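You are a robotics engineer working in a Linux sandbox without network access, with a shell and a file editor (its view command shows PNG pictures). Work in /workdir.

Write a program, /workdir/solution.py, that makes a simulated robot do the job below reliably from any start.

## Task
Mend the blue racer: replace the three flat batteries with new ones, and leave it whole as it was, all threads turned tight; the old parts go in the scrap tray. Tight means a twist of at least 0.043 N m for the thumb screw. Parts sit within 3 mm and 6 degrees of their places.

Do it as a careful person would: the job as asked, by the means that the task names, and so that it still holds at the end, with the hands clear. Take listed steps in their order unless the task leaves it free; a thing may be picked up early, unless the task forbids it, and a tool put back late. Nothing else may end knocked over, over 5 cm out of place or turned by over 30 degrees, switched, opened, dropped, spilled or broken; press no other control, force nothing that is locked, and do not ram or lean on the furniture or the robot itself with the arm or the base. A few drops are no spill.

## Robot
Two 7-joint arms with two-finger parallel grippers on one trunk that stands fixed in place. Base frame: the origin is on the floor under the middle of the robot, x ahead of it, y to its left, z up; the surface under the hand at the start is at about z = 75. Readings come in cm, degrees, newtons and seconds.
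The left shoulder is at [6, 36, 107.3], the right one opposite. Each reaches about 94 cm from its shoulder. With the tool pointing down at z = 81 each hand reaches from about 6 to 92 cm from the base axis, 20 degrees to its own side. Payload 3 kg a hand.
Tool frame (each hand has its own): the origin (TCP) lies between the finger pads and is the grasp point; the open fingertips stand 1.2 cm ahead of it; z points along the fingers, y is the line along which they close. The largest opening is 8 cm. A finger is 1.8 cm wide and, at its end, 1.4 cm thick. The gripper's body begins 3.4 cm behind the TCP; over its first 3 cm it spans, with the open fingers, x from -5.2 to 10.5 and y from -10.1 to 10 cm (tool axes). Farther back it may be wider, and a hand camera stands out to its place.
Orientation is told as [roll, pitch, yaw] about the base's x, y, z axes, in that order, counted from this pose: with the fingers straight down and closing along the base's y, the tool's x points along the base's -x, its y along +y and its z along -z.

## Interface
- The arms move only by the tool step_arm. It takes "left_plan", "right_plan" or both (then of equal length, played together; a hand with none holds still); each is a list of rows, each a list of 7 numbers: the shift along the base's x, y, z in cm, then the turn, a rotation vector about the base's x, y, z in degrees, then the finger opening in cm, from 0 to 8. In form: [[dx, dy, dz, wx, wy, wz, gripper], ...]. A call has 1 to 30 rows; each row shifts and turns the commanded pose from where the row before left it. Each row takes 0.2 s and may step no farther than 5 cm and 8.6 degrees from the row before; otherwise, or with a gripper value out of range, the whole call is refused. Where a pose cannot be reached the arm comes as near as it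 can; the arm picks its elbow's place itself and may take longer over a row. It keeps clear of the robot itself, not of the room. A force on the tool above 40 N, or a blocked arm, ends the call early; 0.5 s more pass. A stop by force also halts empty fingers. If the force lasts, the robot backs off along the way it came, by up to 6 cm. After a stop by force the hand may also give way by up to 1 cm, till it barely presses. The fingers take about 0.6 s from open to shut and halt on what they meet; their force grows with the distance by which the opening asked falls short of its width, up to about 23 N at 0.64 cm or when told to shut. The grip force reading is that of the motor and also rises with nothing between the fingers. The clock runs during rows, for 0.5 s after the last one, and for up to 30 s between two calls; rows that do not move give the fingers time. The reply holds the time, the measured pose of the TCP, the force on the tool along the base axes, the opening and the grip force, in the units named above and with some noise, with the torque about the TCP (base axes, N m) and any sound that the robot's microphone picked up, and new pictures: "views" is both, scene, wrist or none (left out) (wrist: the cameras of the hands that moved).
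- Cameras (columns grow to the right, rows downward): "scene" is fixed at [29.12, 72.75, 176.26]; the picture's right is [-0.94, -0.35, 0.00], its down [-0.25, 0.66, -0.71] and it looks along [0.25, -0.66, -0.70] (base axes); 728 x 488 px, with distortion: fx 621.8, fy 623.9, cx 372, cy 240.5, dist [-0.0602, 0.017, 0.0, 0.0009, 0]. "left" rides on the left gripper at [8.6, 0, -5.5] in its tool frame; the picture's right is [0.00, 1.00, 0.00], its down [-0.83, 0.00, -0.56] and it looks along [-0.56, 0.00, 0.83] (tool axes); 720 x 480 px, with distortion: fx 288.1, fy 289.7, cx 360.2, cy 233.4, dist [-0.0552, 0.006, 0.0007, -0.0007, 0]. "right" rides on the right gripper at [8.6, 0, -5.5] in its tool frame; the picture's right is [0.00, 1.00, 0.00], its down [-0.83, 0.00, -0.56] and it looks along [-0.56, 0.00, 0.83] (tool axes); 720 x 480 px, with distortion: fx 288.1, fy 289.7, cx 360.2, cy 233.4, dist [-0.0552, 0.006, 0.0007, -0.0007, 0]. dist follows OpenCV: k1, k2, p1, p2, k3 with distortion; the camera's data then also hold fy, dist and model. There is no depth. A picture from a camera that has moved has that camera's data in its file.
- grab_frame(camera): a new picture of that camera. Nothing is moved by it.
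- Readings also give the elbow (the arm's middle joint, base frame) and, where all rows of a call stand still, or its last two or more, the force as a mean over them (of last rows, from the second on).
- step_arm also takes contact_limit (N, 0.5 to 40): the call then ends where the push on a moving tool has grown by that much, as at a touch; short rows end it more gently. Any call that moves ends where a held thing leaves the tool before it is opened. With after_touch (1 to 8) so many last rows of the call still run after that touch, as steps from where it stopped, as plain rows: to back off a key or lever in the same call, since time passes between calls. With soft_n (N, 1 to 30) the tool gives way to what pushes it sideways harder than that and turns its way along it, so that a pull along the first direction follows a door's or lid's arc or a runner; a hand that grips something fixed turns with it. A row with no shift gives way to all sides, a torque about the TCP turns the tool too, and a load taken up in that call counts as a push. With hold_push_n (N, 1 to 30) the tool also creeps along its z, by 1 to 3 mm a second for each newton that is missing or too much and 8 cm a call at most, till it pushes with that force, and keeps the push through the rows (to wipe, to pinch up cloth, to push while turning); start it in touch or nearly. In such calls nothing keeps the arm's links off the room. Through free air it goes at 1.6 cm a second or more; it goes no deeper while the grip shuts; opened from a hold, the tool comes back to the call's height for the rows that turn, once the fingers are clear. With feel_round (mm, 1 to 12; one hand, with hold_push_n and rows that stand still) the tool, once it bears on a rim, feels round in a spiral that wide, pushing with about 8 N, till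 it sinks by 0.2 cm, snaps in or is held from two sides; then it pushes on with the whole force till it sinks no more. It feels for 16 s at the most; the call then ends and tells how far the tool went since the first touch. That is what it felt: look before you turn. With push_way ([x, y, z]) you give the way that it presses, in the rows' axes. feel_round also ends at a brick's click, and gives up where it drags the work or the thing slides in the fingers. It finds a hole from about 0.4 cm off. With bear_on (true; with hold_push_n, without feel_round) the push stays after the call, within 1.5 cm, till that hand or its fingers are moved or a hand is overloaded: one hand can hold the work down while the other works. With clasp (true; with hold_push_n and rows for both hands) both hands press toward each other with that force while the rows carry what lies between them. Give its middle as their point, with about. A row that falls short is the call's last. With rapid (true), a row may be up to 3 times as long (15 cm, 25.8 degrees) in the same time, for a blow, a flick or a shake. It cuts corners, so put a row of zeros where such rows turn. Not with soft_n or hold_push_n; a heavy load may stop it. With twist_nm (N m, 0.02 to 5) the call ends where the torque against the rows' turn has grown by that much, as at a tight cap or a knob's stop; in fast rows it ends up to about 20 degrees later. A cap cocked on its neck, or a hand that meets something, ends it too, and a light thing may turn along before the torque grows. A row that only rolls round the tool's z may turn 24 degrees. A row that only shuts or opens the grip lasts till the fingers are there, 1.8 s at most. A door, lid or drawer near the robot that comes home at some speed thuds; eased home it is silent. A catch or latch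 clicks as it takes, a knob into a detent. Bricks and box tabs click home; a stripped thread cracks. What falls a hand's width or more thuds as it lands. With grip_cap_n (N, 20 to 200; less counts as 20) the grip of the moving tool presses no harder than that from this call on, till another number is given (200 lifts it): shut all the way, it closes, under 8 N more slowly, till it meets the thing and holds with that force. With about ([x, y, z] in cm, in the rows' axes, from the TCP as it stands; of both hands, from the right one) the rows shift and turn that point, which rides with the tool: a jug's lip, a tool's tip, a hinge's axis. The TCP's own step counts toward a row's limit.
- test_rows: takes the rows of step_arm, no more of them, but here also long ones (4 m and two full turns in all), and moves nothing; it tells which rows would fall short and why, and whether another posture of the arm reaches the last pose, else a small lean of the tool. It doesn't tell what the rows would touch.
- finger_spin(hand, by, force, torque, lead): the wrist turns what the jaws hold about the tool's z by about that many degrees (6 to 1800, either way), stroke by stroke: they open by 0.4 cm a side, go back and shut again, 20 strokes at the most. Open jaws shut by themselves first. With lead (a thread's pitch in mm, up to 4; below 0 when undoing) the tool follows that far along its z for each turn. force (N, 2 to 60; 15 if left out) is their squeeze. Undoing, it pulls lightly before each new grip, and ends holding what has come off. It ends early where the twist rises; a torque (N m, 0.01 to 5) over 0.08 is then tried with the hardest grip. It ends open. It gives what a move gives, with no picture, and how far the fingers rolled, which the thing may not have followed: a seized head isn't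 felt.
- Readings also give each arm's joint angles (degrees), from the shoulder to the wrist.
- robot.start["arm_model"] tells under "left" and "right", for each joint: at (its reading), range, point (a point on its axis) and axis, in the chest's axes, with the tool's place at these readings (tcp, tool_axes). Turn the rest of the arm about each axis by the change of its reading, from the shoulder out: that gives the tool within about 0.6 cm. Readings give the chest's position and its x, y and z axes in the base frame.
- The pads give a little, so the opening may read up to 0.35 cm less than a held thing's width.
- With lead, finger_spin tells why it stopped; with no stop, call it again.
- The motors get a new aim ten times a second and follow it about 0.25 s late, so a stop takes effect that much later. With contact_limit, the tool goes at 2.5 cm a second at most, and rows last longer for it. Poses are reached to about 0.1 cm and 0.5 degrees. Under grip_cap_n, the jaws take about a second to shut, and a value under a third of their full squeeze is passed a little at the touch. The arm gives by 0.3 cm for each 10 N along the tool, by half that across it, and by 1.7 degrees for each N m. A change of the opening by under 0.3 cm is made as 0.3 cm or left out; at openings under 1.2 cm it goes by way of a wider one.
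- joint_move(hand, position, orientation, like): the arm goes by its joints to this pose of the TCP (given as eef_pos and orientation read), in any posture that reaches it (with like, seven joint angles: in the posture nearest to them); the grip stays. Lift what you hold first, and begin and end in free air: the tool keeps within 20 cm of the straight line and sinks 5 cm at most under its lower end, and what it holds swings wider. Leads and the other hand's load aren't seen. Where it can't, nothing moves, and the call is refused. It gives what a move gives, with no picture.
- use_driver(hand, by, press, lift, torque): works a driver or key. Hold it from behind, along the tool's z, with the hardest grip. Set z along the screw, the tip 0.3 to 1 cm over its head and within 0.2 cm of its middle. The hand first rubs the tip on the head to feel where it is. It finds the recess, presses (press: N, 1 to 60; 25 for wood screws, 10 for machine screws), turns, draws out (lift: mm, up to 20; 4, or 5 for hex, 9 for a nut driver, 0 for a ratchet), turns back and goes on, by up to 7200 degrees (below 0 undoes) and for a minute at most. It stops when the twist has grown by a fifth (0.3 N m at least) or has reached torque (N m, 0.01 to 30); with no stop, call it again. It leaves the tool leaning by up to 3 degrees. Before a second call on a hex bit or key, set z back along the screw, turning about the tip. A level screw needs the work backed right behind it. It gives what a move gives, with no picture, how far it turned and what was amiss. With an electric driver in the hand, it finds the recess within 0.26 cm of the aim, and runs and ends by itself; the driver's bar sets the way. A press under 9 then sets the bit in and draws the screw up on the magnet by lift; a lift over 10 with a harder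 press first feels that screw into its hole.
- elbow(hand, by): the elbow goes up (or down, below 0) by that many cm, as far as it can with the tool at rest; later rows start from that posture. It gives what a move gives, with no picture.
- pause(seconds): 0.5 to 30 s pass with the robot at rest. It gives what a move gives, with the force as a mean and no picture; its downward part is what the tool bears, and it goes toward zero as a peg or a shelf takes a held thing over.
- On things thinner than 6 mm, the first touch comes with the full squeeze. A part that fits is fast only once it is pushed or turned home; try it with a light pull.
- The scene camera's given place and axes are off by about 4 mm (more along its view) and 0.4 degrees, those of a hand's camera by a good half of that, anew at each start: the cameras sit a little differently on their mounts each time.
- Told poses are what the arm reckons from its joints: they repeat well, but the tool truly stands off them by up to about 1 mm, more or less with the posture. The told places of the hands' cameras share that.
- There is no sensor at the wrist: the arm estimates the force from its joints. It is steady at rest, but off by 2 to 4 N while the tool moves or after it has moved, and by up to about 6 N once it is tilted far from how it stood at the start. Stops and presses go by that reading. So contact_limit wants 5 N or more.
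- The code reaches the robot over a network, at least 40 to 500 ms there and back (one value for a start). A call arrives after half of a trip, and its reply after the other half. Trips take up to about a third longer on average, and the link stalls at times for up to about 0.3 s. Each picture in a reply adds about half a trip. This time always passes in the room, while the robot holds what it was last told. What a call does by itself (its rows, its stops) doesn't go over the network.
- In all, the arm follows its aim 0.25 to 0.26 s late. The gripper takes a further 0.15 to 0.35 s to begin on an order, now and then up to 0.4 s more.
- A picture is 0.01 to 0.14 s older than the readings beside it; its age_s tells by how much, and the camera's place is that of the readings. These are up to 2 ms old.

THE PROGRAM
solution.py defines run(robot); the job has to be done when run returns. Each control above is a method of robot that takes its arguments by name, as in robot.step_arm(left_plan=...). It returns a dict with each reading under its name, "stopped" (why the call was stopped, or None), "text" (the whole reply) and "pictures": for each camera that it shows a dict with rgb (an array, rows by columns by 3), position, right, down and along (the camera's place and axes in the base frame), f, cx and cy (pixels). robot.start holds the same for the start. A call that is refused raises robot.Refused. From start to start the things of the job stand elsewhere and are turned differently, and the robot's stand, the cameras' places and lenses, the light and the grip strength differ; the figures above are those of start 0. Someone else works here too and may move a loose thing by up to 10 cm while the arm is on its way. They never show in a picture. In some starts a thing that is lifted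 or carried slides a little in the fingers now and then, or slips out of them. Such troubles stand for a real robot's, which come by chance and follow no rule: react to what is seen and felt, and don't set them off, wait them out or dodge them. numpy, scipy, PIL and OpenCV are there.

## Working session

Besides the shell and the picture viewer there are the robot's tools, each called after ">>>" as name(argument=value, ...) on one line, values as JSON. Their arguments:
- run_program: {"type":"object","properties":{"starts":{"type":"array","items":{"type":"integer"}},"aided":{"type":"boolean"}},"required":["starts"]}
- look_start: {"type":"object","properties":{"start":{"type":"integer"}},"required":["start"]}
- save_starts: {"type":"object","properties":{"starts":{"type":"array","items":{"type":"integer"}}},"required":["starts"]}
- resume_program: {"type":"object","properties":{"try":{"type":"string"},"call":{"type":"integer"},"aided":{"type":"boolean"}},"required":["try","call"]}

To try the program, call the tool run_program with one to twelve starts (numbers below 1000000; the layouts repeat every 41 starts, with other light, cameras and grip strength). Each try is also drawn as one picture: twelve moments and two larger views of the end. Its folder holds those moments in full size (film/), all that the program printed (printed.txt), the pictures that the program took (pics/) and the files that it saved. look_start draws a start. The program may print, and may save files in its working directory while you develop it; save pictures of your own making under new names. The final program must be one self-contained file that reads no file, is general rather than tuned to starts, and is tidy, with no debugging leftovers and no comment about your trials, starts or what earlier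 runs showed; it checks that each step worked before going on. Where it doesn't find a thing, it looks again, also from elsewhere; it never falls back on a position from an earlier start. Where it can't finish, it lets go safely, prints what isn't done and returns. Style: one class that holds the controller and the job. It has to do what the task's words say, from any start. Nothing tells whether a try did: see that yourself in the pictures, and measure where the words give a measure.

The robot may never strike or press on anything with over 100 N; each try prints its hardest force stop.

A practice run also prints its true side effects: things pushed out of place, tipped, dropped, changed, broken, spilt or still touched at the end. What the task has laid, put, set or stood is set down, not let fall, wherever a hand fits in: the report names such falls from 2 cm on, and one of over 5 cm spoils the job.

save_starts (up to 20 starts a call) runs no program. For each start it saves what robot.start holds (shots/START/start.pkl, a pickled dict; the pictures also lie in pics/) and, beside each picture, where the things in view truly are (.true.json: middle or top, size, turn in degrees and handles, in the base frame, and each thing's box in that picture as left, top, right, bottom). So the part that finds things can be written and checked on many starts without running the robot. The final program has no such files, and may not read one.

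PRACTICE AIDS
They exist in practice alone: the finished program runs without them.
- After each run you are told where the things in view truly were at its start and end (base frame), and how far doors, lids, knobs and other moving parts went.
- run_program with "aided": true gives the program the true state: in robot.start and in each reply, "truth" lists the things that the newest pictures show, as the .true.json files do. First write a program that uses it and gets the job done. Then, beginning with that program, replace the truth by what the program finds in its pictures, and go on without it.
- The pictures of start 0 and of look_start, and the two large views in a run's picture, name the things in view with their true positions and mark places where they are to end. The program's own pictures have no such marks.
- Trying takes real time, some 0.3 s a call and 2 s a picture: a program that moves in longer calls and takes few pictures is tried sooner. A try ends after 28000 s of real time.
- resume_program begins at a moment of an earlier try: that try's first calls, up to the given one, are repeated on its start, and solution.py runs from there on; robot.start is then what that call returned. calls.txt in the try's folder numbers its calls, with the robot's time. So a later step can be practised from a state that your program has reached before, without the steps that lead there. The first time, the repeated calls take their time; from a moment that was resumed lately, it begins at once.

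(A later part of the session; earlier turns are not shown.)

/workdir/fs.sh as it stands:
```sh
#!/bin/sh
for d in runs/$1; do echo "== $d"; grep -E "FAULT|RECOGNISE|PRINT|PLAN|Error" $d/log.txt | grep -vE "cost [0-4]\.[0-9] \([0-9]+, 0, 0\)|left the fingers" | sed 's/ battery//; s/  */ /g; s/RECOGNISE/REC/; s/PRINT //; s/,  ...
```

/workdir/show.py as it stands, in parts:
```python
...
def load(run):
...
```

```bash
cd /workdir; for s in 19 20; do echo == $s; grep -nE "PRINT|STEP" runs/033_start$s/log.txt | cut -c1-100 | tr '\n' ';'; echo; done; n=$(grep -n "PRINT c378" runs/033_start19/log.txt | cut -d: -f1); sed -n "$((n-36)),$((n+8))p" runs/033_start19/log.txt | cut -c1-210
```

```text
== 19
1:STEP 1 survey;103:STEP 2 unscrew;150:STEP 3 stand_screw;217:STEP 4 remove_cover;259:STEP 5 <lambda>;465:STEP 6 <lambda>;519:PRINT c378 a flat battery left the fingers;533:STEP 7 <lambda>;597:STEP 8 read_bay;611:STEP 9 <lambda>;657:STEP 10 <lambda>;701:STEP 11 <lambda>;750:STEP 12 refit_cover;783:STEP 13 start_screw;849:STEP 14 tighten;867:PRINT c592 The racer is mended.;
== 20
1:STEP 1 survey;103:STEP 2 unscrew;153:STEP 3 stand_screw;203:STEP 4 remove_cover;245:STEP 5 <lambda>;305:STEP 6 <lambda>;335:PRINT c225 a flat battery left the fingers;349:STEP 7 <lambda>;377:PRINT c250 a flat battery left the fingers;457:STEP 8 read_bay;471:STEP 9 <lambda>;511:STEP 10 <lambda>;556:STEP 11 <lambda>;581:PRINT c365 a new battery left the fingers;766:PRINT c534 Stopped: a new battery is nowhere to be seen. Not done: fit new batter;
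c361 784.4 l settle<reach_for<take [68.22, 6.78, 86.18] [0.0, -0.1, -89.3] Fz 0.4 Mz 0.19 w 6.2 j [9, 18, -55]  
c362 785.6 l settle<reach_for<take [68.35, 6.87, 86.16] [-0.1, -0.1, -89.3] Fz 0.3 Mz 0.15 w 6.2 j [9, 18, -55]  
c363 786.8 l settle<reach_for<take [68.27, 6.85, 86.2] [-0.1, -0.1, -89.3] Fz -0.1 Mz 0.19 w 6.2 j [9, 18, -55]  
c364 789.5 l reach_for<take<scrap [68.22, 6.82, 84.73] [-0.1, -0.1, -89.3] Fz 0.1 Mz 0.4 w 6.2 j [9, 18, -54]  
c365 790.7 l settle<reach_for<take [68.23, 6.83, 84.74] [-0.1, -0.1, -89.3] Fz 0.1 Mz 0.4 w 6.2 j [9, 18, -54]  
c366 792.0 l settle<reach_for<take [68.35, 6.79, 84.65] [-0.1, -0.1, -89.3] Fz 0.0 Mz 0.33 w 6.2 j [9, 18, -54]  
c367 793.2 l settle<reach_for<take [68.29, 6.86, 84.67] [-0.1, -0.1, -89.3] Fz 0.1 Mz 0.26 w 6.2 j [9, 18, -54]  
c368 795.6 l close_on<take<scrap [68.29, 6.85, 84.68] [-0.1, -0.1, -89.3] Fz -0.1 Mz 0.27 w 4.81 j [9, 18, -54]  
c369 797.7 l take<scrap [68.28, 6.89, 86.5] [-0.1, -0.2, -89.3] Fz -0.3 Mz 0.3 w 4.81 j [9, 18, -55]  
c370 PIC left
     fit see_grasp<look [101] m 0.4 d [0.0, -0.04, -0.01, -0.01, 0.01]
     fit see_grasp<look [101] m 0.0 d [-0.0, 0.21, -0.0, -0.0, 0.0]
     fit see_grasp<look [101] m 0.07 d [0.0, -0.16, 0.0, 0.0, -0.0]
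   GRASP a flat battery [0.02, 0.0, -1.65, -90.0, -0.0] err None
c371 799.5 l travel<scrap [68.3, 6.88, 87.48] [-0.1, -0.2, -89.3] Fz -0.2 Mz 0.32 w 4.81 j [9, 18, -55]  
c372 803.5 l travel<scrap [60.44, 27.77, 87.5] [-0.1, 0.1, -0.4] Fz -0.9 Mz 0.15 w 4.81 j [6, 1, 8]  
c373 PIC left
     fit see_grasp<look [102] m 0.5 d [-0.1, -0.0, -0.02, 0.02, -0.02]
     fit see_grasp<look [102] m 0.4 d [0.44, -0.0, 0.01, 0.02, -0.03]
     fit see_grasp<look [102] m 0.14 d [0.15, -0.0, 0.0, -0.0, 0.0]
   GRASP a flat battery [0.02, 0.0, -1.65, -90.0, -0.0] err None
     fit see<see_tray [102] m 0.35 d [-0.47, -0.35, -0.0, -0.48, -0.0]
   SEE the scrap tray False [60.47, 27.75, 78.5, 89.58, -7.67] err None
c374 806.9 l travel<look_round<look_over [60.48, 27.76, 93.12] [0.0, -0.3, 60.1] Fz -0.8 Mz 0.16 w 4.81 j [14, -6, 67]  
c375 PIC left
     fit see_grasp<look [103] m 0.13 d [-0.2, -0.35, -0.0, 0.0, -0.0]
     fit see_grasp<look [103] m 0.76 d [-0.0, -0.01, -0.0, 0.02, -0.03]
     fit see_grasp<look [103] m 0.09 d [0.13, 0.23, -0.0, -0.0, 0.0]
   GRASP a flat battery [0.01, 0.0, -1.65, -89.98, -0.03] err None
c376 810.9 l travel<look_round<look_over [60.49, 27.76, 93.17] [-0.1, -0.2, -20.1] Fz -0.4 Mz 0.22 w 4.81 j [6, 2, -11]  
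c377 PIC left
     fit see_grasp<look [104] m 0.12 d [0.14, -0.05, -0.0, -0.0, 0.0]
     fit see_grasp<look [104] m 0.63 d [-0.14, 0.05, -0.01, -0.02, 0.02]
     fit see_grasp<look [104] m 0.09 d [0.12, -0.04, -0.0, -0.0, 0.0]
   GRASP a flat battery [-0.14, 0.0, -1.66, -90.0, -0.01] err None
c378 813.7 l travel<look_round<look_over [60.48, 27.72, 93.1] [-0.1, -0.1, -76.1] Fz -0.5 Mz 0.34 w 3.48 j [0, 7, -66] stopped in row 8 (left hand): the held thing left the tool;  ['heard: thud']
PRINT c378 a flat battery left the fingers
c379 815.1 l clear_hand [60.48, 27.73, 93.1] [-0.1, -0.1, -76.1] Fz -0.6 Mz 0.35 w 4.28 j [0, 7, -66]  
c380 816.1 l clear_hand [60.48, 27.73, 93.1] [-0.1, -0.1, -76.1] Fz -0.5 Mz 0.33 w 4.28 j [0, 7, -66]  
c381 817.8 l count_scrap<scrap [60.48, 27.73, 93.1] [-0.1, -0.1, -76.1] Fz -0.6 Mz 0.34 w 7.98 j [0, 7, -66]  
c382 822.6 l travel<look_round<count_scrap [62.0, 30.36, 91.5] [-0.1, -0.1, 60.2] Fz -0.7 Mz 0.16 w 7.98 j [13, -8, 63]  
c383 PIC left
c384 826.4 l travel<look_round<count_scrap [63.29, 26.73, 91.49] [0.0, 0.0, -20.3] Fz -0.1 Mz 0.22 w 7.98 j [5, 3, -10]  
c385 PIC left
c386 830.1 l travel<look_round<count_scrap [59.97, 24.74, 91.48] [0.0, -0.1, -100.2] Fz 0.7 Mz 0.32 w 7.98 j [-3, 15, -84]  
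```

```bash
cd /workdir && for s in 19 20 21 22 25; do echo == $s; grep -B2 "left the fingers" runs/033_start$s/log.txt | grep -v "^--" | grep -v "fit " | cut -c1-260; done
```

```text
== 19
   GRASP a flat battery [-0.14, 0.0, -1.66, -90.0, -0.01] err None
c378 813.7 l travel<look_round<look_over [60.48, 27.72, 93.1] [-0.1, -0.1, -76.1] Fz -0.5 Mz 0.34 w 3.48 j [0, 7, -66] stopped in row 8 (left hand): the held thing left the tool;  ['heard: thud']
PRINT c378 a flat battery left the fingers
== 20
c224 438.3 l travel<scrap [73.34, 6.92, 87.54] [-0.2, 0.2, -90.2] Fz -1.0 Mz -0.1 w 4.79 j [11, 15, -59]  
c225 440.2 l travel<scrap [70.61, 14.19, 87.49] [-0.1, -0.2, -58.5] Fz -0.5 Mz 0.04 w 3.12 j [9, 10, -35] stopped in row 6 (left hand): the held thing left the tool;  
PRINT c225 a flat battery left the fingers
c249 483.7 l travel<scrap [73.31, 9.46, 87.61] [-0.2, -0.2, -90.9] Fz -1.4 Mz -0.07 w 4.79 j [12, 11, -64]  
c250 486.0 l travel<scrap [69.34, 18.49, 87.56] [-0.4, -0.1, -45.8] Fz -1.6 Mz -0.11 w 2.43 j [12, 3, -29] stopped in row 8 (left hand): the held thing left the tool;  
PRINT c250 a flat battery left the fingers
c364 689.7 l travel<insert<fill [64.25, -17.35, 87.59] [0.0, 0.0, -91.6] Fz -1.3 Mz -0.06 w 4.79 j [35, 14, -44]  
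c365 692.7 l travel<insert<fill [69.43, -1.77, 87.56] [0.1, -0.1, -90.7] Fz -0.5 Mz -0.04 w 3.04 j [20, 14, -53] stopped in row 12 (left hand): the held thing left the tool; 
PRINT c365 a new battery left the fingers
== 21
c194 370.1 r travel<scrap [78.26, -5.51, 87.39] [0.1, -0.2, 89.3] Fz -0.4 Mz -0.07 w 4.81 j [14, 14, -61]  
c195 373.1 r travel<scrap [71.53, 9.97, 87.44] [-0.1, -7.9, 30.2] Fz 0.6 Mz -0.2 w 2.45 j [31, 5, 7] stopped in row 12 (right hand): the held thing left the tool 
PRINT c195 a flat battery left the fingers
c559 1182.5 r travel<scrap [69.03, 6.06, 87.37] [0.0, 20.0, 166.1] Fz -1.3 Mz -0.11 w 4.81 j [14, 28, -101]  
c560 1187.4 r travel<scrap [68.27, 16.62, 87.45] [-0.1, -9.0, 15.9] Fz -0.5 Mz -0.04 w 1.75 j [32, 15, 33] stopped in row 21 (right hand): the held thing left the tool 
PRINT c560 a flat battery left the fingers
   LOWER the thumb screw 0.29
c805 1547.7 r insert<start_screw [78.47, -8.55, 86.61] [-0.3, 0.0, 60.3] Fz 0.1 Mz -0.17 w 0.07 j [12, 13, -34] stopped in row 2 (right hand): the held thing left the tool; 
PRINT c805 the thumb screw left the fingers
== 22
c348 620.6 r travel<insert<fill [69.29, -23.52, 87.53] [0.2, 0.1, 90.5] Fz -0.2 Mz 0.01 w 4.8 j [-4, 16, -71]  
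c349 624.8 r travel<insert<fill [78.29, -0.55, 87.36] [0.1, -2.1, 89.5] Fz 0.3 Mz 0.17 w 3.36 j [19, 16, -60] stopped in row 18 (right hand): the held thing left the tool 
PRINT c349 a new battery left the fingers
c370 663.9 r close_on<take<fill [77.42, -1.53, 84.57] [0.0, -0.2, 103.8] Fz 2.7 Mz 0.1 w 4.87 j [18, 15, -73]  
c371 664.8 r take<fill [77.42, -1.47, 85.33] [0.2, 0.1, 103.8] Fz 0.6 Mz 0.07 w 4.37 j [18, 15, -73] stopped in row 3 (right hand): the held thing left the tool; 
PRINT c371 a new battery left the fingers
c611 1163.3 r close_on<take<fill [77.71, -1.63, 84.57] [0.1, -16.2, 91.4] Fz 3.2 Mz -0.08 w 4.9 j [7, 25, -67]  
c612 1164.8 r take<fill [77.34, -1.49, 85.63] [0.3, -15.8, 91.6] Fz 5.8 Mz -0.06 w 3.31 j [7, 26, -66] stopped in row 3 (right hand): the held thing left the tool; 
PRINT c612 a new battery left the fingers
   GRASP the cover [-0.02, 0.0, -0.98, 0.15, 0.0] err None
c1246 2339.0 r travel<insert<refit_cover [81.43, -23.61, 86.78] [0.1, 0.0, 89.8] Fz -0.2 Mz -0.02 w 5.4 j [-1, 16, -73] stopped in row 6 (right hand): the held thing left the tool; 
PRINT c1246 the cover left the fingers
== 25
c251 467.9 r close_on<take<scrap [68.13, -0.36, 84.72] [0.1, 0.0, 89.8] Fz 2.2 Mz 0.04 w 4.81 j [16, 16, -51]  
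c252 469.3 r take<scrap [68.39, -0.38, 85.78] [-0.4, -0.3, 89.8] Fz -0.1 Mz -0.06 w 3.1 j [16, 16, -51] stopped in row 3 (right hand): the held thing left the tool; 
PRINT c252 a flat battery left the fingers
c329 617.4 r travel<insert<fill [59.13, -27.31, 87.51] [0.1, 0.0, -90.1] Fz -1.8 Mz -0.2 w 4.81 j [17, -7, 96]  
c330 619.8 r travel<insert<fill [62.74, -17.84, 87.55] [0.0, 0.0, -20.4] Fz -0.4 Mz -0.17 w 4.34 j [12, 5, 40] stopped in row 10 (right hand): the held thing left the tool 
PRINT c330 a new battery left the fingers
```

```bash
cd /workdir && for d in runs/0[0-3][0-9]_*; do [ -f $d/log.txt ] || continue; a=$(grep -c "left the tool" $d/log.txt); f=$(grep -c FAULT $d/log.txt); m=$(grep -c "close_on" $d/log.txt); echo -n "${d#runs/}:$a/$m/F$f  "; done; echo; grep -n "grip_cap\|SQUEEZE\|END_GRIP =\|bite" p2_old.py | head -20; cat runs/033_start20/calls.txt | sed -n 218,228p | cut -c1-400
```

```text
008_start0:0/0/F0  009_start0:0/0/F0  010_start0:0/0/F0  011_start0:1/0/F0  012_start0:0/0/F0  013_start0:0/0/F0  014_start0:0/0/F0  015_start0:0/0/F0  016_start0:0/0/F0  017_start26:0/0/F0  018_start1:0/0/F0  018_start10:0/0/F0  019_start1:0/0/F0  020_start1:0/0/F0  021_start1:0/0/F0  022_start1:0/0/F0  023_start2:0/0/F0  023_start3:0/0/F0  023_start4:0/0/F0  023_start5:0/0/F0  023_start6:1/0/F0  023_start7:0/0/F0  024_start4:0/0/F0  025_start4:0/0/F0  026_start11:0/0/F0  026_start12:0/0/F0  026_start13:0/0/F0  026_start14:0/0/F0  026_start15:0/0/F0  026_start16:0/0/F0  026_start17:0/0/F0  026_start18:1/0/F0  026_start8:0/0/F0  026_start9:0/0/F0  027_start3:0/10/F0  028_start10:0/13/F0  028_start13:0/0/F0  028_start14:1/11/F0  028_start18:1/6/F0  028_start26:0/4/F0  028_start6:1/8/F0  030_start10:0/14/F4  030_start13:0/12/F6  030_start26:0/13/F4  030_start7:0/12/F3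  031_start1:0/9/F2  031_start13:0/3/F1  031_start2:0/14/F5  031_start7:0/9/F3  032_start13:0/19/F8  032_start7:0/14/F9  033_start19:1/10/F0  033_start20:3/9/F0  033_start21:3/14/F0  033_start22:4/20/F0  033_start23:0/10/F0  033_start24:0/10/F0  033_start25:2/9/F0  033_start27:0/0/F0  
97:SQUEEZE = 22
185:            options["grip_cap_n"] = SQUEEZE
469:        for hand, frame, (turn, width, bite, most) in product(hands, frames, thing.grips):
472:                pad = [0, 0, bite - FINGERTIP]
218 430.8 s step_arm
219 431.9 s step_arm
220 432.9 s step_arm
221 435.2 s step_arm
222 437.0 s step_arm
223 437.1 s grab_frame
224 438.3 s step_arm
225 440.2 s step_arm
226 441.5 s step_arm
227 442.7 s step_arm
228 444.3 s step_arm
```

View /workdir/runs/033_start20/film.png

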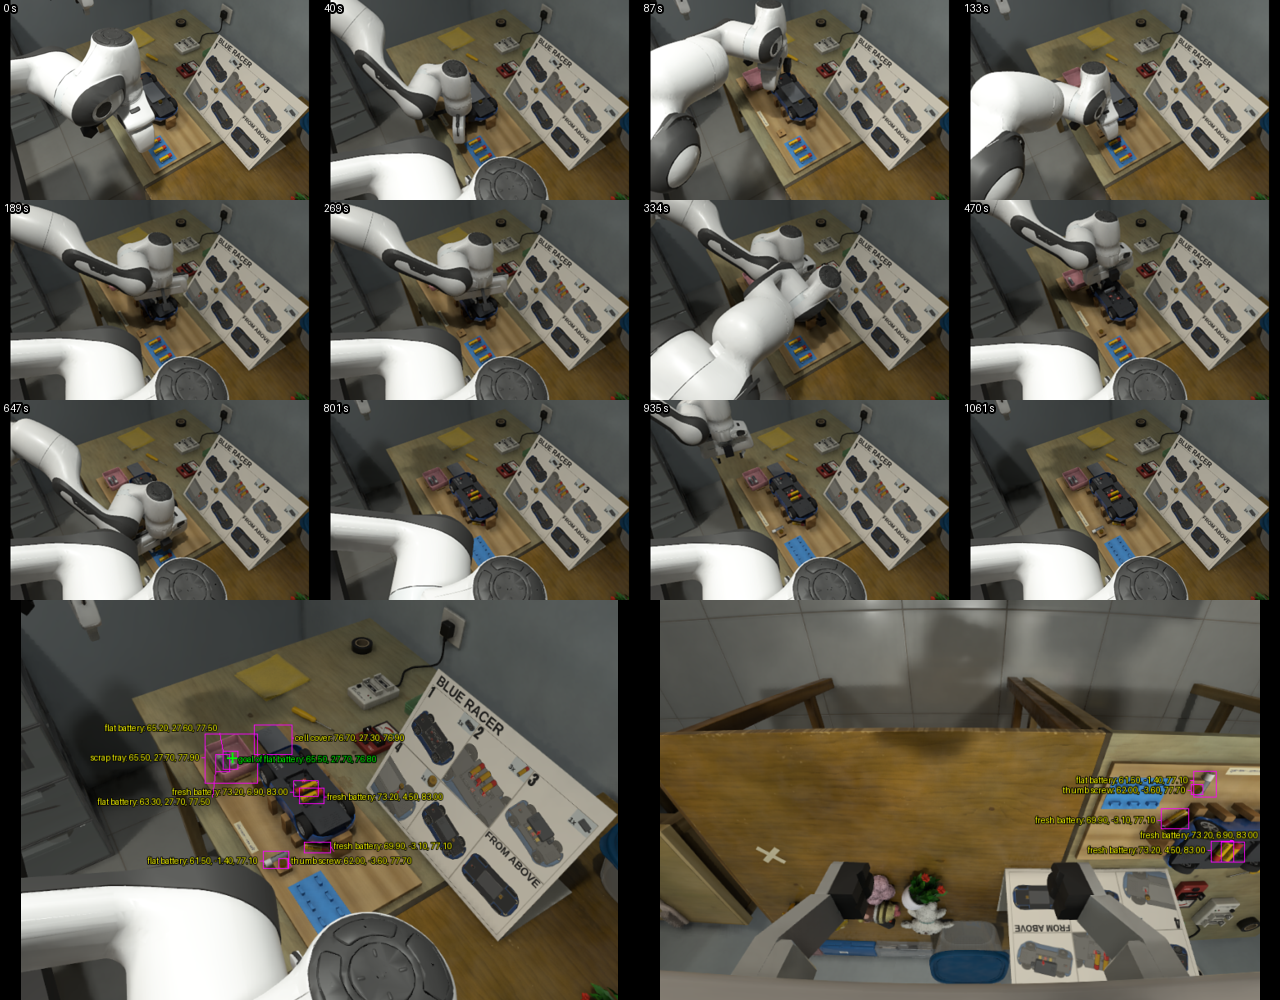

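```bash
cd /workdir && ls runs/033_start20 runs/028_start14; cat runs/033_start20/printed.txt | tail -5; ./fs.sh '033_start2[01]' 40; ./fs.sh '033_start19' 20
```

```text
runs/028_start14:
calls.txt
film
film.png
fits.pkl
log.txt
pics
printed.txt
solution.py

runs/033_start20:
calls.txt
cases.pkl
film
film.png
fits.pkl
log.txt
pics
printed.txt
solution.py
c225 a flat battery left the fingers
c250 a flat battery left the fingers
c365 a new battery left the fingers
c534 Stopped: a new battery is nowhere to be seen. Not done: fit 
t 1060.7 MB 340
== runs/033_start20
 REC scrap tray 35 0.79 [21,8,-5,-1,1] err None TRUE []
 REC flat 6 0.49 [21,10,-6,0,-3] err None TRUE []
 REC flat 6 0.19 [19,11,-6,-180,-16] err None TRUE []
 REC flat 6 0.56 [19,11,-6,-180,0] err None TRUE []
 REC flat 6 0.51 [21,10,-6,1,-3] err None TRUE []
 REC flat 6 0.11 [17,9,-6,-91,2] err None TRUE []
 REC flat 19 0.80 [6,2,1,127,0] err None TRUE []
 REC new 19 0.00 0 err 0 TRUE []
 REC new 19 0.10 [-12,10,-6,41,-44] err None TRUE []
 REC new 19 0.49 [-1,0,1,91,0] err None TRUE []
 REC new 7 0.00 0 err 0 TRUE []
 REC new 19 0.28 [-11,4,-5,-130,0] err None TRUE []
 REC new 7 0.00 0 err 0 TRUE []
 REC new 19 0.29 [1,0,1,89,-1] err None TRUE []
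 REC new 7 0.00 0 err 0 TRUE []
 REC new 19 0.03 [12,5,-5,89,3] err None TRUE []
 REC new 19 0.06 [-61,-19,-6,49,-17] err None TRUE []
 REC new 19 0.24 [-27,9,-7,-91,0] err None TRUE []
 REC new 7 0.00 0 err 0 TRUE []
 REC new 19 0.00 0 err 0 TRUE []
c534 Stopped: new is nowhere to be seen. Not done: fit new batter
== runs/033_start21
 REC scrap tray 35 0.83 [21,8,-5,0,1] err None TRUE []
 REC flat 6 0.00 0 err 0 TRUE []
 REC flat 19 0.96 [10,9,-6,167,-1] err None TRUE []
c221 flat is not where it was
 REC flat 6 0.02 [19,11,-6,-3,-8] err None TRUE []
 REC flat 19 0.80 [9,9,-6,166,0] err None TRUE []
c253 fingers have missed flat
 REC flat 6 0.00 0 err 0 TRUE []
 REC flat 19 0.75 [9,9,-6,166,-2] err None TRUE []
 PLAN flat left [68.9,6.2,78.5,-14.0,-28.0] cost 5.3 (90,0,0)
c286 fingers do not get round flat
 REC flat 6 0.09 [19,11,-6,1,0] err None TRUE []
 REC flat 19 0.60 [9,9,-6,166,-2] err None TRUE []
 PLAN flat right [69.6,6.0,78.8,166.1,2.0] cost 5.3 (90,0,0)
c319 fingers do not get round flat
 REC flat 6 0.00 0 err 0 TRUE []
 REC flat 19 0.51 [9,9,-6,166,-1] err None TRUE []
 REC flat 7 0.54 [9,9,-6,166,-1] err None TRUE []
 REC flat 19 0.60 [9,9,-6,166,-1] err None TRUE []
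 REC flat 7 0.44 [9,9,-6,165,1] err None TRUE []
 REC flat 19 0.56 [9,9,-6,167,2] err None TRUE []
 REC flat 7 0.51 [9,9,-6,166,-1] err None TRUE []
 REC flat 19 0.26 [11,1,0,-91,-1] err None TRUE []
 REC flat 7 0.12 [11,1,0,91,0] err None TRUE []
 REC flat 19 0.24 [11,-22,-7,12,-10] err None TRUE []
 REC flat 7 0.28 [8,-25,-7,-180,1] err None TRUE []
 REC flat 19 0.20 [-18,9,-6,-90,0] err None TRUE []
 REC flat 7 0.16 [-15,10,-6,88,23] err None TRUE []
 REC flat 19 0.28 [2,2,0,11,14] err None TRUE []
 REC flat 7 0.41 [9,9,-6,166,-1] err None TRUE []
 REC flat 19 0.01 [26,1,-6,-90,0] err None TRUE []
 REC flat 19 0.09 [27,9,-6,92,-1] err None TRUE []
 REC flat 19 0.34 [-26,10,-6,97,-8] err None TRUE []
 REC flat 7 0.10 [-26,9,-5,-89,11] err None TRUE []
 REC flat 19 0.15 [-28,3,-8,91,-1] err None TRUE []
 REC flat 7 0.31 [-24,10,-5,90,0] err None TRUE []
 PLAN flat right [69.1,6.1,78.7,165.7,20.0] cost 5.0 (90,0,0)
 REC flat 6 0.39 [19,10,-5,20,5] err None TRUE []
 REC thumb screw 19 0.78 [-6,0,1,-50,-177] err None TRUE []
c900 The racer is mended.
== runs/033_start19
 REC scrap tray 35 0.79 [20,8,-5,0,2] err None TRUE []
 REC scrap tray 19 0.39 [21,8,-4,180,9] err None TRUE []
 REC scrap tray 7 0.32 [21,8,-5,0,-8] err None TRUE []
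 REC scrap tray 19 0.00 0 err 0 TRUE []
 REC scrap tray 19 0.53 [21,8,-5,0,0] err None TRUE []
 REC scrap tray 7 0.32 [21,8,-4,0,-9] err None TRUE []
 REC scrap tray 19 0.00 0 err 0 TRUE []
 REC flat 6 0.63 [21,11,-5,0,0] err None TRUE []
 REC flat 6 0.44 [23,6,-6,-125,-11] err None TRUE []
c592 The racer is mended.
```

```bash
cd /workdir && cat > solution.py <<'E'
import numpy as np
def run(robot):
    r=robot.start
    def cell(r):
        c=[t for t in r.get('truth',[]) if 'flat' in t['name']]
        if not c: return None
        t=min(c,key=lambda t:np.linalg.norm(np.array(t['centre'])-r['left_eef_pos']))
        return np.round(np.array(t['centre'])-r['left_eef_pos'],2).tolist(),t.get('tilt')
    print(r['time'],r['left_width'],r['left_grip_force'])
    for k in range(10):
        r=robot.step_arm(left_plan=[[0]*7]*3,views='wrist')
        print(r['time'],r['left_width'],r['left_grip_force'],cell(r),r['stopped'])
    for k in range(6):
        s=1 if k%2==0 else -1
        r=robot.step_arm(left_plan=[[0,0,s*.5,0,0,s*5,0]]*6,views='wrist')
        print(r['time'],r['left_width'],r['left_grip_force'],cell(r),r['stopped'])
E
```

```text
(no output)
```

>>> resume_program(try="033_start20", call=224, aided=true)

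```text
start 20: the program ran to its end; ended at 463 s after 16 calls; force stops 0; side effects: rally flat1 was dropped, not set down; picture: runs/034_start20/film.png
truly, at the start (base frame, cm): fresh battery middle [64.3, -9.7, 77.7], turned -90.0 degrees; fresh battery middle [64.3, -13.5, 77.7], turned -90.0 degrees; fresh battery middle [64.3, -17.3, 77.7], turned -90.0 degrees; cell cover middle [73.3, 6.1, 83.6], turned -90.0 degrees; thumb screw middle [73.3, 1.1, 83.5], turned -90.0 degrees; rally scrap top [65.5, 27.7, 76.8], turned -90.0 degrees; scrap tray middle [65.5, 27.7, 77.9], turned -90.0 degrees; blue racer middle [73.3, 6.8, 80.5], turned -90.0 degrees; battery job board middle [70.5, 7.0, 78.6], turned -90.0 degrees
truly, at the end (base frame, cm): fresh battery middle [64.3, -9.7, 77.7], turned -90.0 degrees; fresh battery middle [64.3, -13.5, 77.7], turned -90.0 degrees; fresh battery middle [64.3, -17.3, 77.7], turned -90.0 degrees; thumb screw middle [62.0, -3.6, 77.7], turned 27.0 degrees; flat battery middle [73.2, 9.4, 83.0], turned -90.0 degrees; flat battery middle [84.9, 5.9, 75.7], turned -12.0 degrees; flat battery middle [63.3, 27.7, 77.5], turned -1.0 degrees; rally scrap top [65.5, 27.7, 76.8], turned -90.0 degrees; blue racer middle [73.3, 6.8, 80.5], turned -90.0 degrees; battery job board middle [70.5, 7.0, 78.6], turned -90.0 degrees; scrap tray middle [65.5, 27.7, 77.9], turned -90.0 degrees; test button middle [95.0, 17.0, 77.0], slid to -0.0 (shut 0.0, open 0.3); battery tester middle [99.0, 17.0, 76.5], turned -90.0 degrees; blue racer leaflet middle [97.1, -15.3, 88.3], turned -91.0 degrees; screwdriver middle [89.2, 31.3, 75.8], turned -70.0 degrees; charger switch middle [105.0, 34.4, 77.9], slid to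 0.0 (shut 0.0, open 1.4)
truly, parts that move: test button slides from 0 (shut) to 3 (open) mm: -0 at the start, -0 to -0 on the way, -0 at the end; charger switch slides from 0 (shut) to 14 (open) mm: 0 at the start, 0 to 0 on the way, 0 at the end; green box lid turns from 0 (shut) to 115 (open) degrees: -0 at the start, -0 to -0 on the way, -0 at the end; tester spring slides from 0 (shut) to 3 (open) mm: -0 at the start, -0 to -0 on the way, -0 at the end; tester needle turns from 0 (shut) to 85 (open) degrees: 0 at the start, 0 to 0 on the way, 0 at the end
438.3 4.79 21.4
439.5 4.79 21.1 ([-0.15, -0.02, -1.77], 1) None
440.8 4.79 21.7 ([-0.15, -0.02, -1.77], 1) None
442.1 4.79 20.9 ([-0.15, -0.02, -1.77], 1) None
443.5 4.79 20.9 ([-0.15, -0.02, -1.77], 1) None
444.8 4.79 21.0 ([-0.15, -0.02, -1.77], 1) None
446.1 4.79 20.7 ([-0.15, -0.02, -1.77], 1) None
447.4 4.79 21.2 ([-0.15, -0.02, -1.77], 1) None
448.7 4.79 21.1 ([-0.15, -0.02, -1.77], 1) None
450.0 4.79 20.7 ([-0.15, -0.02, -1.77], 1) None
451.3 4.79 20.9 ([-0.15, -0.02, -1.77], 1) None
453.4 4.22 0.1 ([-0.15, 2.47, -7.49], 0) stopped in row 6 (left hand): the held thing left the tool; the commanded pose is now the measured one
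455.3 0.0 0.0 ([-0.14, 2.47, -4.47], 0) None
457.2 0.0 0.1 ([-0.16, 2.42, -7.48], 0) None
459.2 0.0 0.1 ([-0.16, 2.49, -4.47], 0) None
461.1 0.0 0.1 ([-0.16, 2.49, -7.54], 0) None
463.0 0.0 0.0 ([-0.14, 2.47, -4.5], 0) None
```

```bash
cd /workdir && grep -nE "PIC|STEP" runs/033_start23/log.txt | sed -n 28,70p | tr '\n' ' '; ls runs/033_start23/pics | head -5; cat mont.py
```

```text
103:STEP 2 unscrew 108:c79 PIC left 111:c81 PIC left 149:STEP 3 stand_screw 153:c118 PIC left 158:c120 PIC left 170:c129 PIC left 175:c132 PIC left 181:c134 PIC left 194:c142 PIC left 198:STEP 4 remove_cover 202:c145 PIC left 205:c147 PIC left 227:c168 PIC left 232:c171 PIC left 242:STEP 5 <lambda> 246:c180 PIC left 252:c182 PIC left 261:c187 PIC left 268:c190 PIC left 276:c192 PIC left 291:c202 PIC left 294:c203 PIC left 299:STEP 6 <lambda> 302:c205 PIC left 308:c207 PIC left 319:c214 PIC left 326:c217 PIC left 334:c219 PIC left 350:c230 PIC left 353:c231 PIC left 358:STEP 7 <lambda> 361:c233 PIC left 367:c235 PIC left 383:c247 PIC left 390:c250 PIC left 398:c252 PIC left 412:c261 PIC left 415:c262 PIC left 420:STEP 8 read_bay 422:c264 PIC left 424:c266 PIC left 426:c268 PIC left 000_left.json
000_left.png
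000_right.json
000_right.png
000_scene.json
import cv2,sys,numpy as np
def mont(files,out,cols=2,scale=1.0,crop=None):
    ims=[]
    for f in files:
        a=cv2.imread(f)
        if crop: a=a[crop[1]:crop[3],crop[0]:crop[2]]
        else: a=a[:480,:720]
        if scale!=1: a=cv2.resize(a,None,fx=scale,fy=scale,interpolation=cv2.INTER_CUBIC if scale>1 else cv2.INTER_AREA)
        a=a.copy();cv2.putText(a,'/'.join(f.split('/')[-3::2])[-30:],(3,14),0,0.5,(0,255,0),1)
        ims.append(a)
    H=max(a.shape[0] for a in ims);W=max(a.shape[1] for a in ims)
    ims=[cv2.copyMakeBorder(a,0,H-a.shape[0],0,W-a.shape[1],0) for a in ims]
    while len(ims)%cols: ims.append(np.zeros_like(ims[0]))
    cv2.imwrite(out,np.vstack([np.hstack(ims[i:i+cols]) for i in range(0,len(ims),cols)]))
if __name__=='__main__':
    import argparse
    p=argparse.ArgumentParser();p.add_argument('f',nargs='+');p.add_argument('-o',default='/workdir/v/a.png');p.add_argument('-c',type=int,default=2);p.add_argument('-s',type=float,default=1);p.add_argument('-r',type=int,nargs=4)
    a=p.parse_args();mont(a.f,a.o,a.c,a.s,a.r)
```

```bash
cd /workdir && ls runs/033_start23/pics | grep png | sed -n 30,62p | tr '\n' ' '; python3 - <<'E'
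import pickle,glob
v,f=pickle.load(open('runs/033_start23/fits.pkl','rb'))
print([(x.n,x.call) for x in v if x is not None][30:62])
E
```

```text
100_left.png 102_left.png 148_left.png 150_left.png 160_left.png 163_left.png 166_left.png 174_left.png 178_left.png 180_left.png 203_left.png 206_left.png 216_left.png 218_left.png 224_left.png 227_left.png 229_left.png 240_left.png 241_left.png 243_left.png 245_left.png 252_left.png 256_left.png 258_left.png 269_left.png 270_left.png 273_left.png 275_left.png 287_left.png 290_left.png 292_left.png 302_left.png 303_left.png [(30, 118), (31, 120), (32, 129), (33, 132), (34, 134), (35, 142), (36, 145), (37, 147), (38, 168), (39, 171), (40, 180), (41, 182), (42, 187), (43, 190), (44, 192), (45, 202), (46, 203), (47, 205), (48, 207), (49, 214), (50, 217), (51, 219), (52, 230), (53, 231), (54, 233), (55, 235), (56, 247), (57, 250), (58, 252), (59, 261), (60, 262), (61, 264)]
```

```bash
cd /workdir && P=runs/033_start23/pics; python3 mont.py $P/218_left.png $P/224_left.png $P/245_left.png $P/252_left.png $P/275_left.png $P/287_left.png -c 2 -s 2 -r 200 150 520 380
```

```text
(no output)
```

View /workdir/v/a.png

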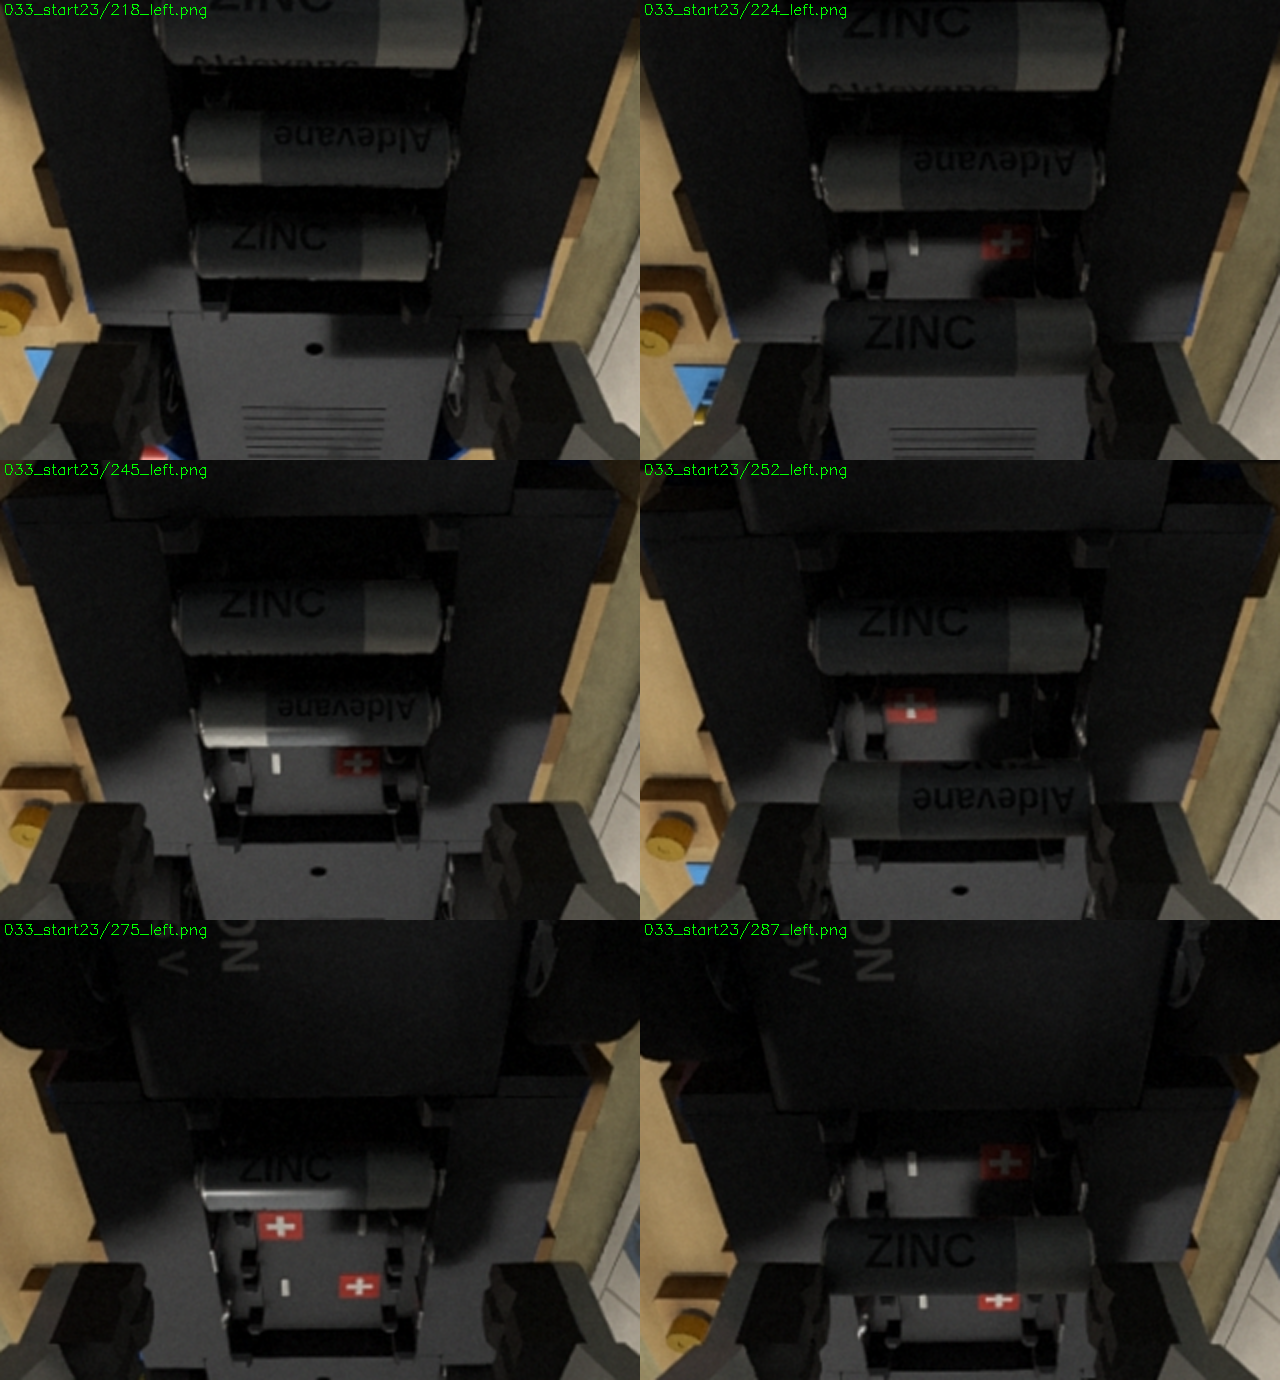

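```bash
cd /workdir && for s in 19 20 21 22 25 23; do echo == $s; grep -E "GRASP the|LOWER the" runs/033_start$s/log.txt | sed 's/err None//; s/ *GRASP the/G/; s/ *LOWER the/L/; s/thumb //; s/, /,/g' | head -24 | tr '\n' ' '; echo; done; cat slide.py | head -30
```

```text
== 19
G screw [-0.17,0.0,-1.04,180.0,-0.13]  G screw [-0.17,0.0,-1.04,180.0,-0.13]  G screw [-0.24,0.0,-1.05,180.0,-0.25]  L screw 0.94 L screw 0.97 L screw 0.97 L screw 0.98 L screw 0.14 G cover [0.03,0.0,-1.0,180.0,0.0]  G cover [0.03,0.0,-1.0,180.0,0.0]  L cover 0.02 G cover [0.06,0.0,-0.94,-179.95,0.2]  G cover [0.06,0.0,-0.94,-179.95,0.2]  L cover 0.01 G screw [-0.04,0.0,-1.03,-180.0,-0.0]  G screw [0.05,0.0,-1.03,180.0,-0.11]  G screw [0.01,0.0,-1.04,180.0,-0.19]  L screw -0.02 
== 20
G screw [0.02,0.0,-1.04,180.0,-0.07]  G screw [-0.04,0.0,-1.04,180.0,-0.03]  G screw [0.05,0.0,-1.04,180.0,0.02]  L screw 0.01 G cover [-0.08,0.0,-0.94,180.0,0.0]  G cover [-0.08,0.0,-0.94,180.0,0.0]  L cover -0.01 
== 21
G screw [-0.0,-0.0,-1.05,0.0,0.06]  G screw [0.06,-0.01,-1.05,-0.0,0.04]  G screw [0.09,-0.01,-1.04,-0.0,0.0]  L screw 0.0 G cover [0.02,0.0,-1.06,0.0,-0.0]  G cover [0.02,0.0,-1.06,0.0,-0.0]  L cover -0.1 G cover [0.01,-0.0,-0.93,0.04,-0.68]  G cover [0.01,-0.0,-0.93,0.04,-0.68]  L cover -0.11 G screw [-0.02,0.0,-1.06,0.0,-0.0]  G screw [-0.02,0.0,-1.06,0.0,-0.0]  G screw [-0.46,-0.0,-1.05,-0.0,0.0]  L screw 0.7 L screw 0.71 L screw 0.65 L screw 0.69 L screw 0.7 L screw 0.67 L screw 0.29 L screw 0.68 L screw 0.29 G screw [-0.01,0.0,-1.08,-0.0,0.09]  G screw [-0.03,-0.0,-1.08,-0.0,0.11]  
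== 22
G screw [-0.05,-0.0,-1.07,0.0,0.06]  G screw [-0.03,-0.0,-1.07,0.0,0.06]  G screw [0.02,0.0,-1.07,0.0,0.07]  L screw -0.03 G cover [-0.01,0.0,-0.97,0.0,0.0]  G cover [-0.01,0.0,-0.97,0.0,0.0]  L cover 0.01 G cover [0.02,0.0,-0.98,0.05,0.13]  G cover [0.02,0.0,-0.98,0.05,0.13]  L cover 0.96 L cover 0.96 L cover 0.89 L cover 0.35 L cover 0.31 L cover 0.28 L cover 0.29 L cover 0.28 L cover 0.29 L cover 0.27 L cover 0.3 L cover 0.37 L cover 0.36 L cover 0.35 L cover 0.29 
== 25
G screw [-0.08,0.0,-1.09,0.0,0.13]  G screw [-0.1,0.01,-1.09,-0.0,0.17]  G screw [-0.11,0.01,-1.09,-0.0,0.18]  L screw -0.0 G cover [0.05,0.0,-1.0,0.0,0.0]  G cover [0.05,0.0,-1.0,0.0,0.0]  L cover -0.12 
== 23
G screw [0.03,0.0,-1.07,180.0,-0.01]  G screw [0.02,0.0,-1.07,180.0,0.01]  G screw [-0.0,-0.0,-1.07,180.0,0.04]  L screw 0.02 G cover [-0.07,-0.0,-0.98,180.0,0.0]  G cover [0.03,-0.01,-0.98,-179.92,0.26]  L cover -0.1 G cover [-0.03,-0.0,-0.87,179.91,0.52]  G cover [-0.03,-0.0,-0.87,179.91,0.52]  L cover -0.04 G screw [0.08,-0.0,-1.08,-180.0,0.03]  G screw [0.13,-0.0,-1.08,180.0,0.01]  G screw [0.07,-0.0,-1.08,180.0,-0.03]  L screw -0.07 
import pickle,glob,sys,numpy as np
from scipy.spatial.transform import Rotation as Rot
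for d in sorted(glob.glob(sys.argv[1])):
    M=pickle.load(open(d+'/meta.pkl','rb'));prev=None;out=[]
    for m in M:
        h=m['hand']
        if not h: continue
        r=m['read'];p=np.array(r[h+'_eef_pos']);R=Rot.from_euler('xyz',r[h+'_orientation'],degrees=True)
        if r[h+'_grip_force']<10 or r[h+'_width']<.5: prev=None;continue
        c=[t for t in m['truth'] if t['name'] in('thumb screw','cell cover','flat battery','fresh battery')]
        c=[t for t in c if {'t':1.47,'c':5.85,'f':4.81}[t['name'][0]]-r[h+'_width']<.3 and {'t':1.47,'c':5.85,'f':4.81}[t['name'][0]]-r[h+'_width']>-.3]
        if not c: continue
        t=min(c,key=lambda t:np.linalg.norm(np.array(t['centre'])-p));o=R.inv().apply(np.array(t['centre'])-p)
        if np.linalg.norm(o)>3: continue
        if prev is not None and np.linalg.norm(o-prev[0])>.17: out.append((m['call'],t['name'],(o-prev[0]).round(2).tolist(),t['tilt'],r[h+'_orientation'][1]))
        prev=(o,)
    print(d,out)
```

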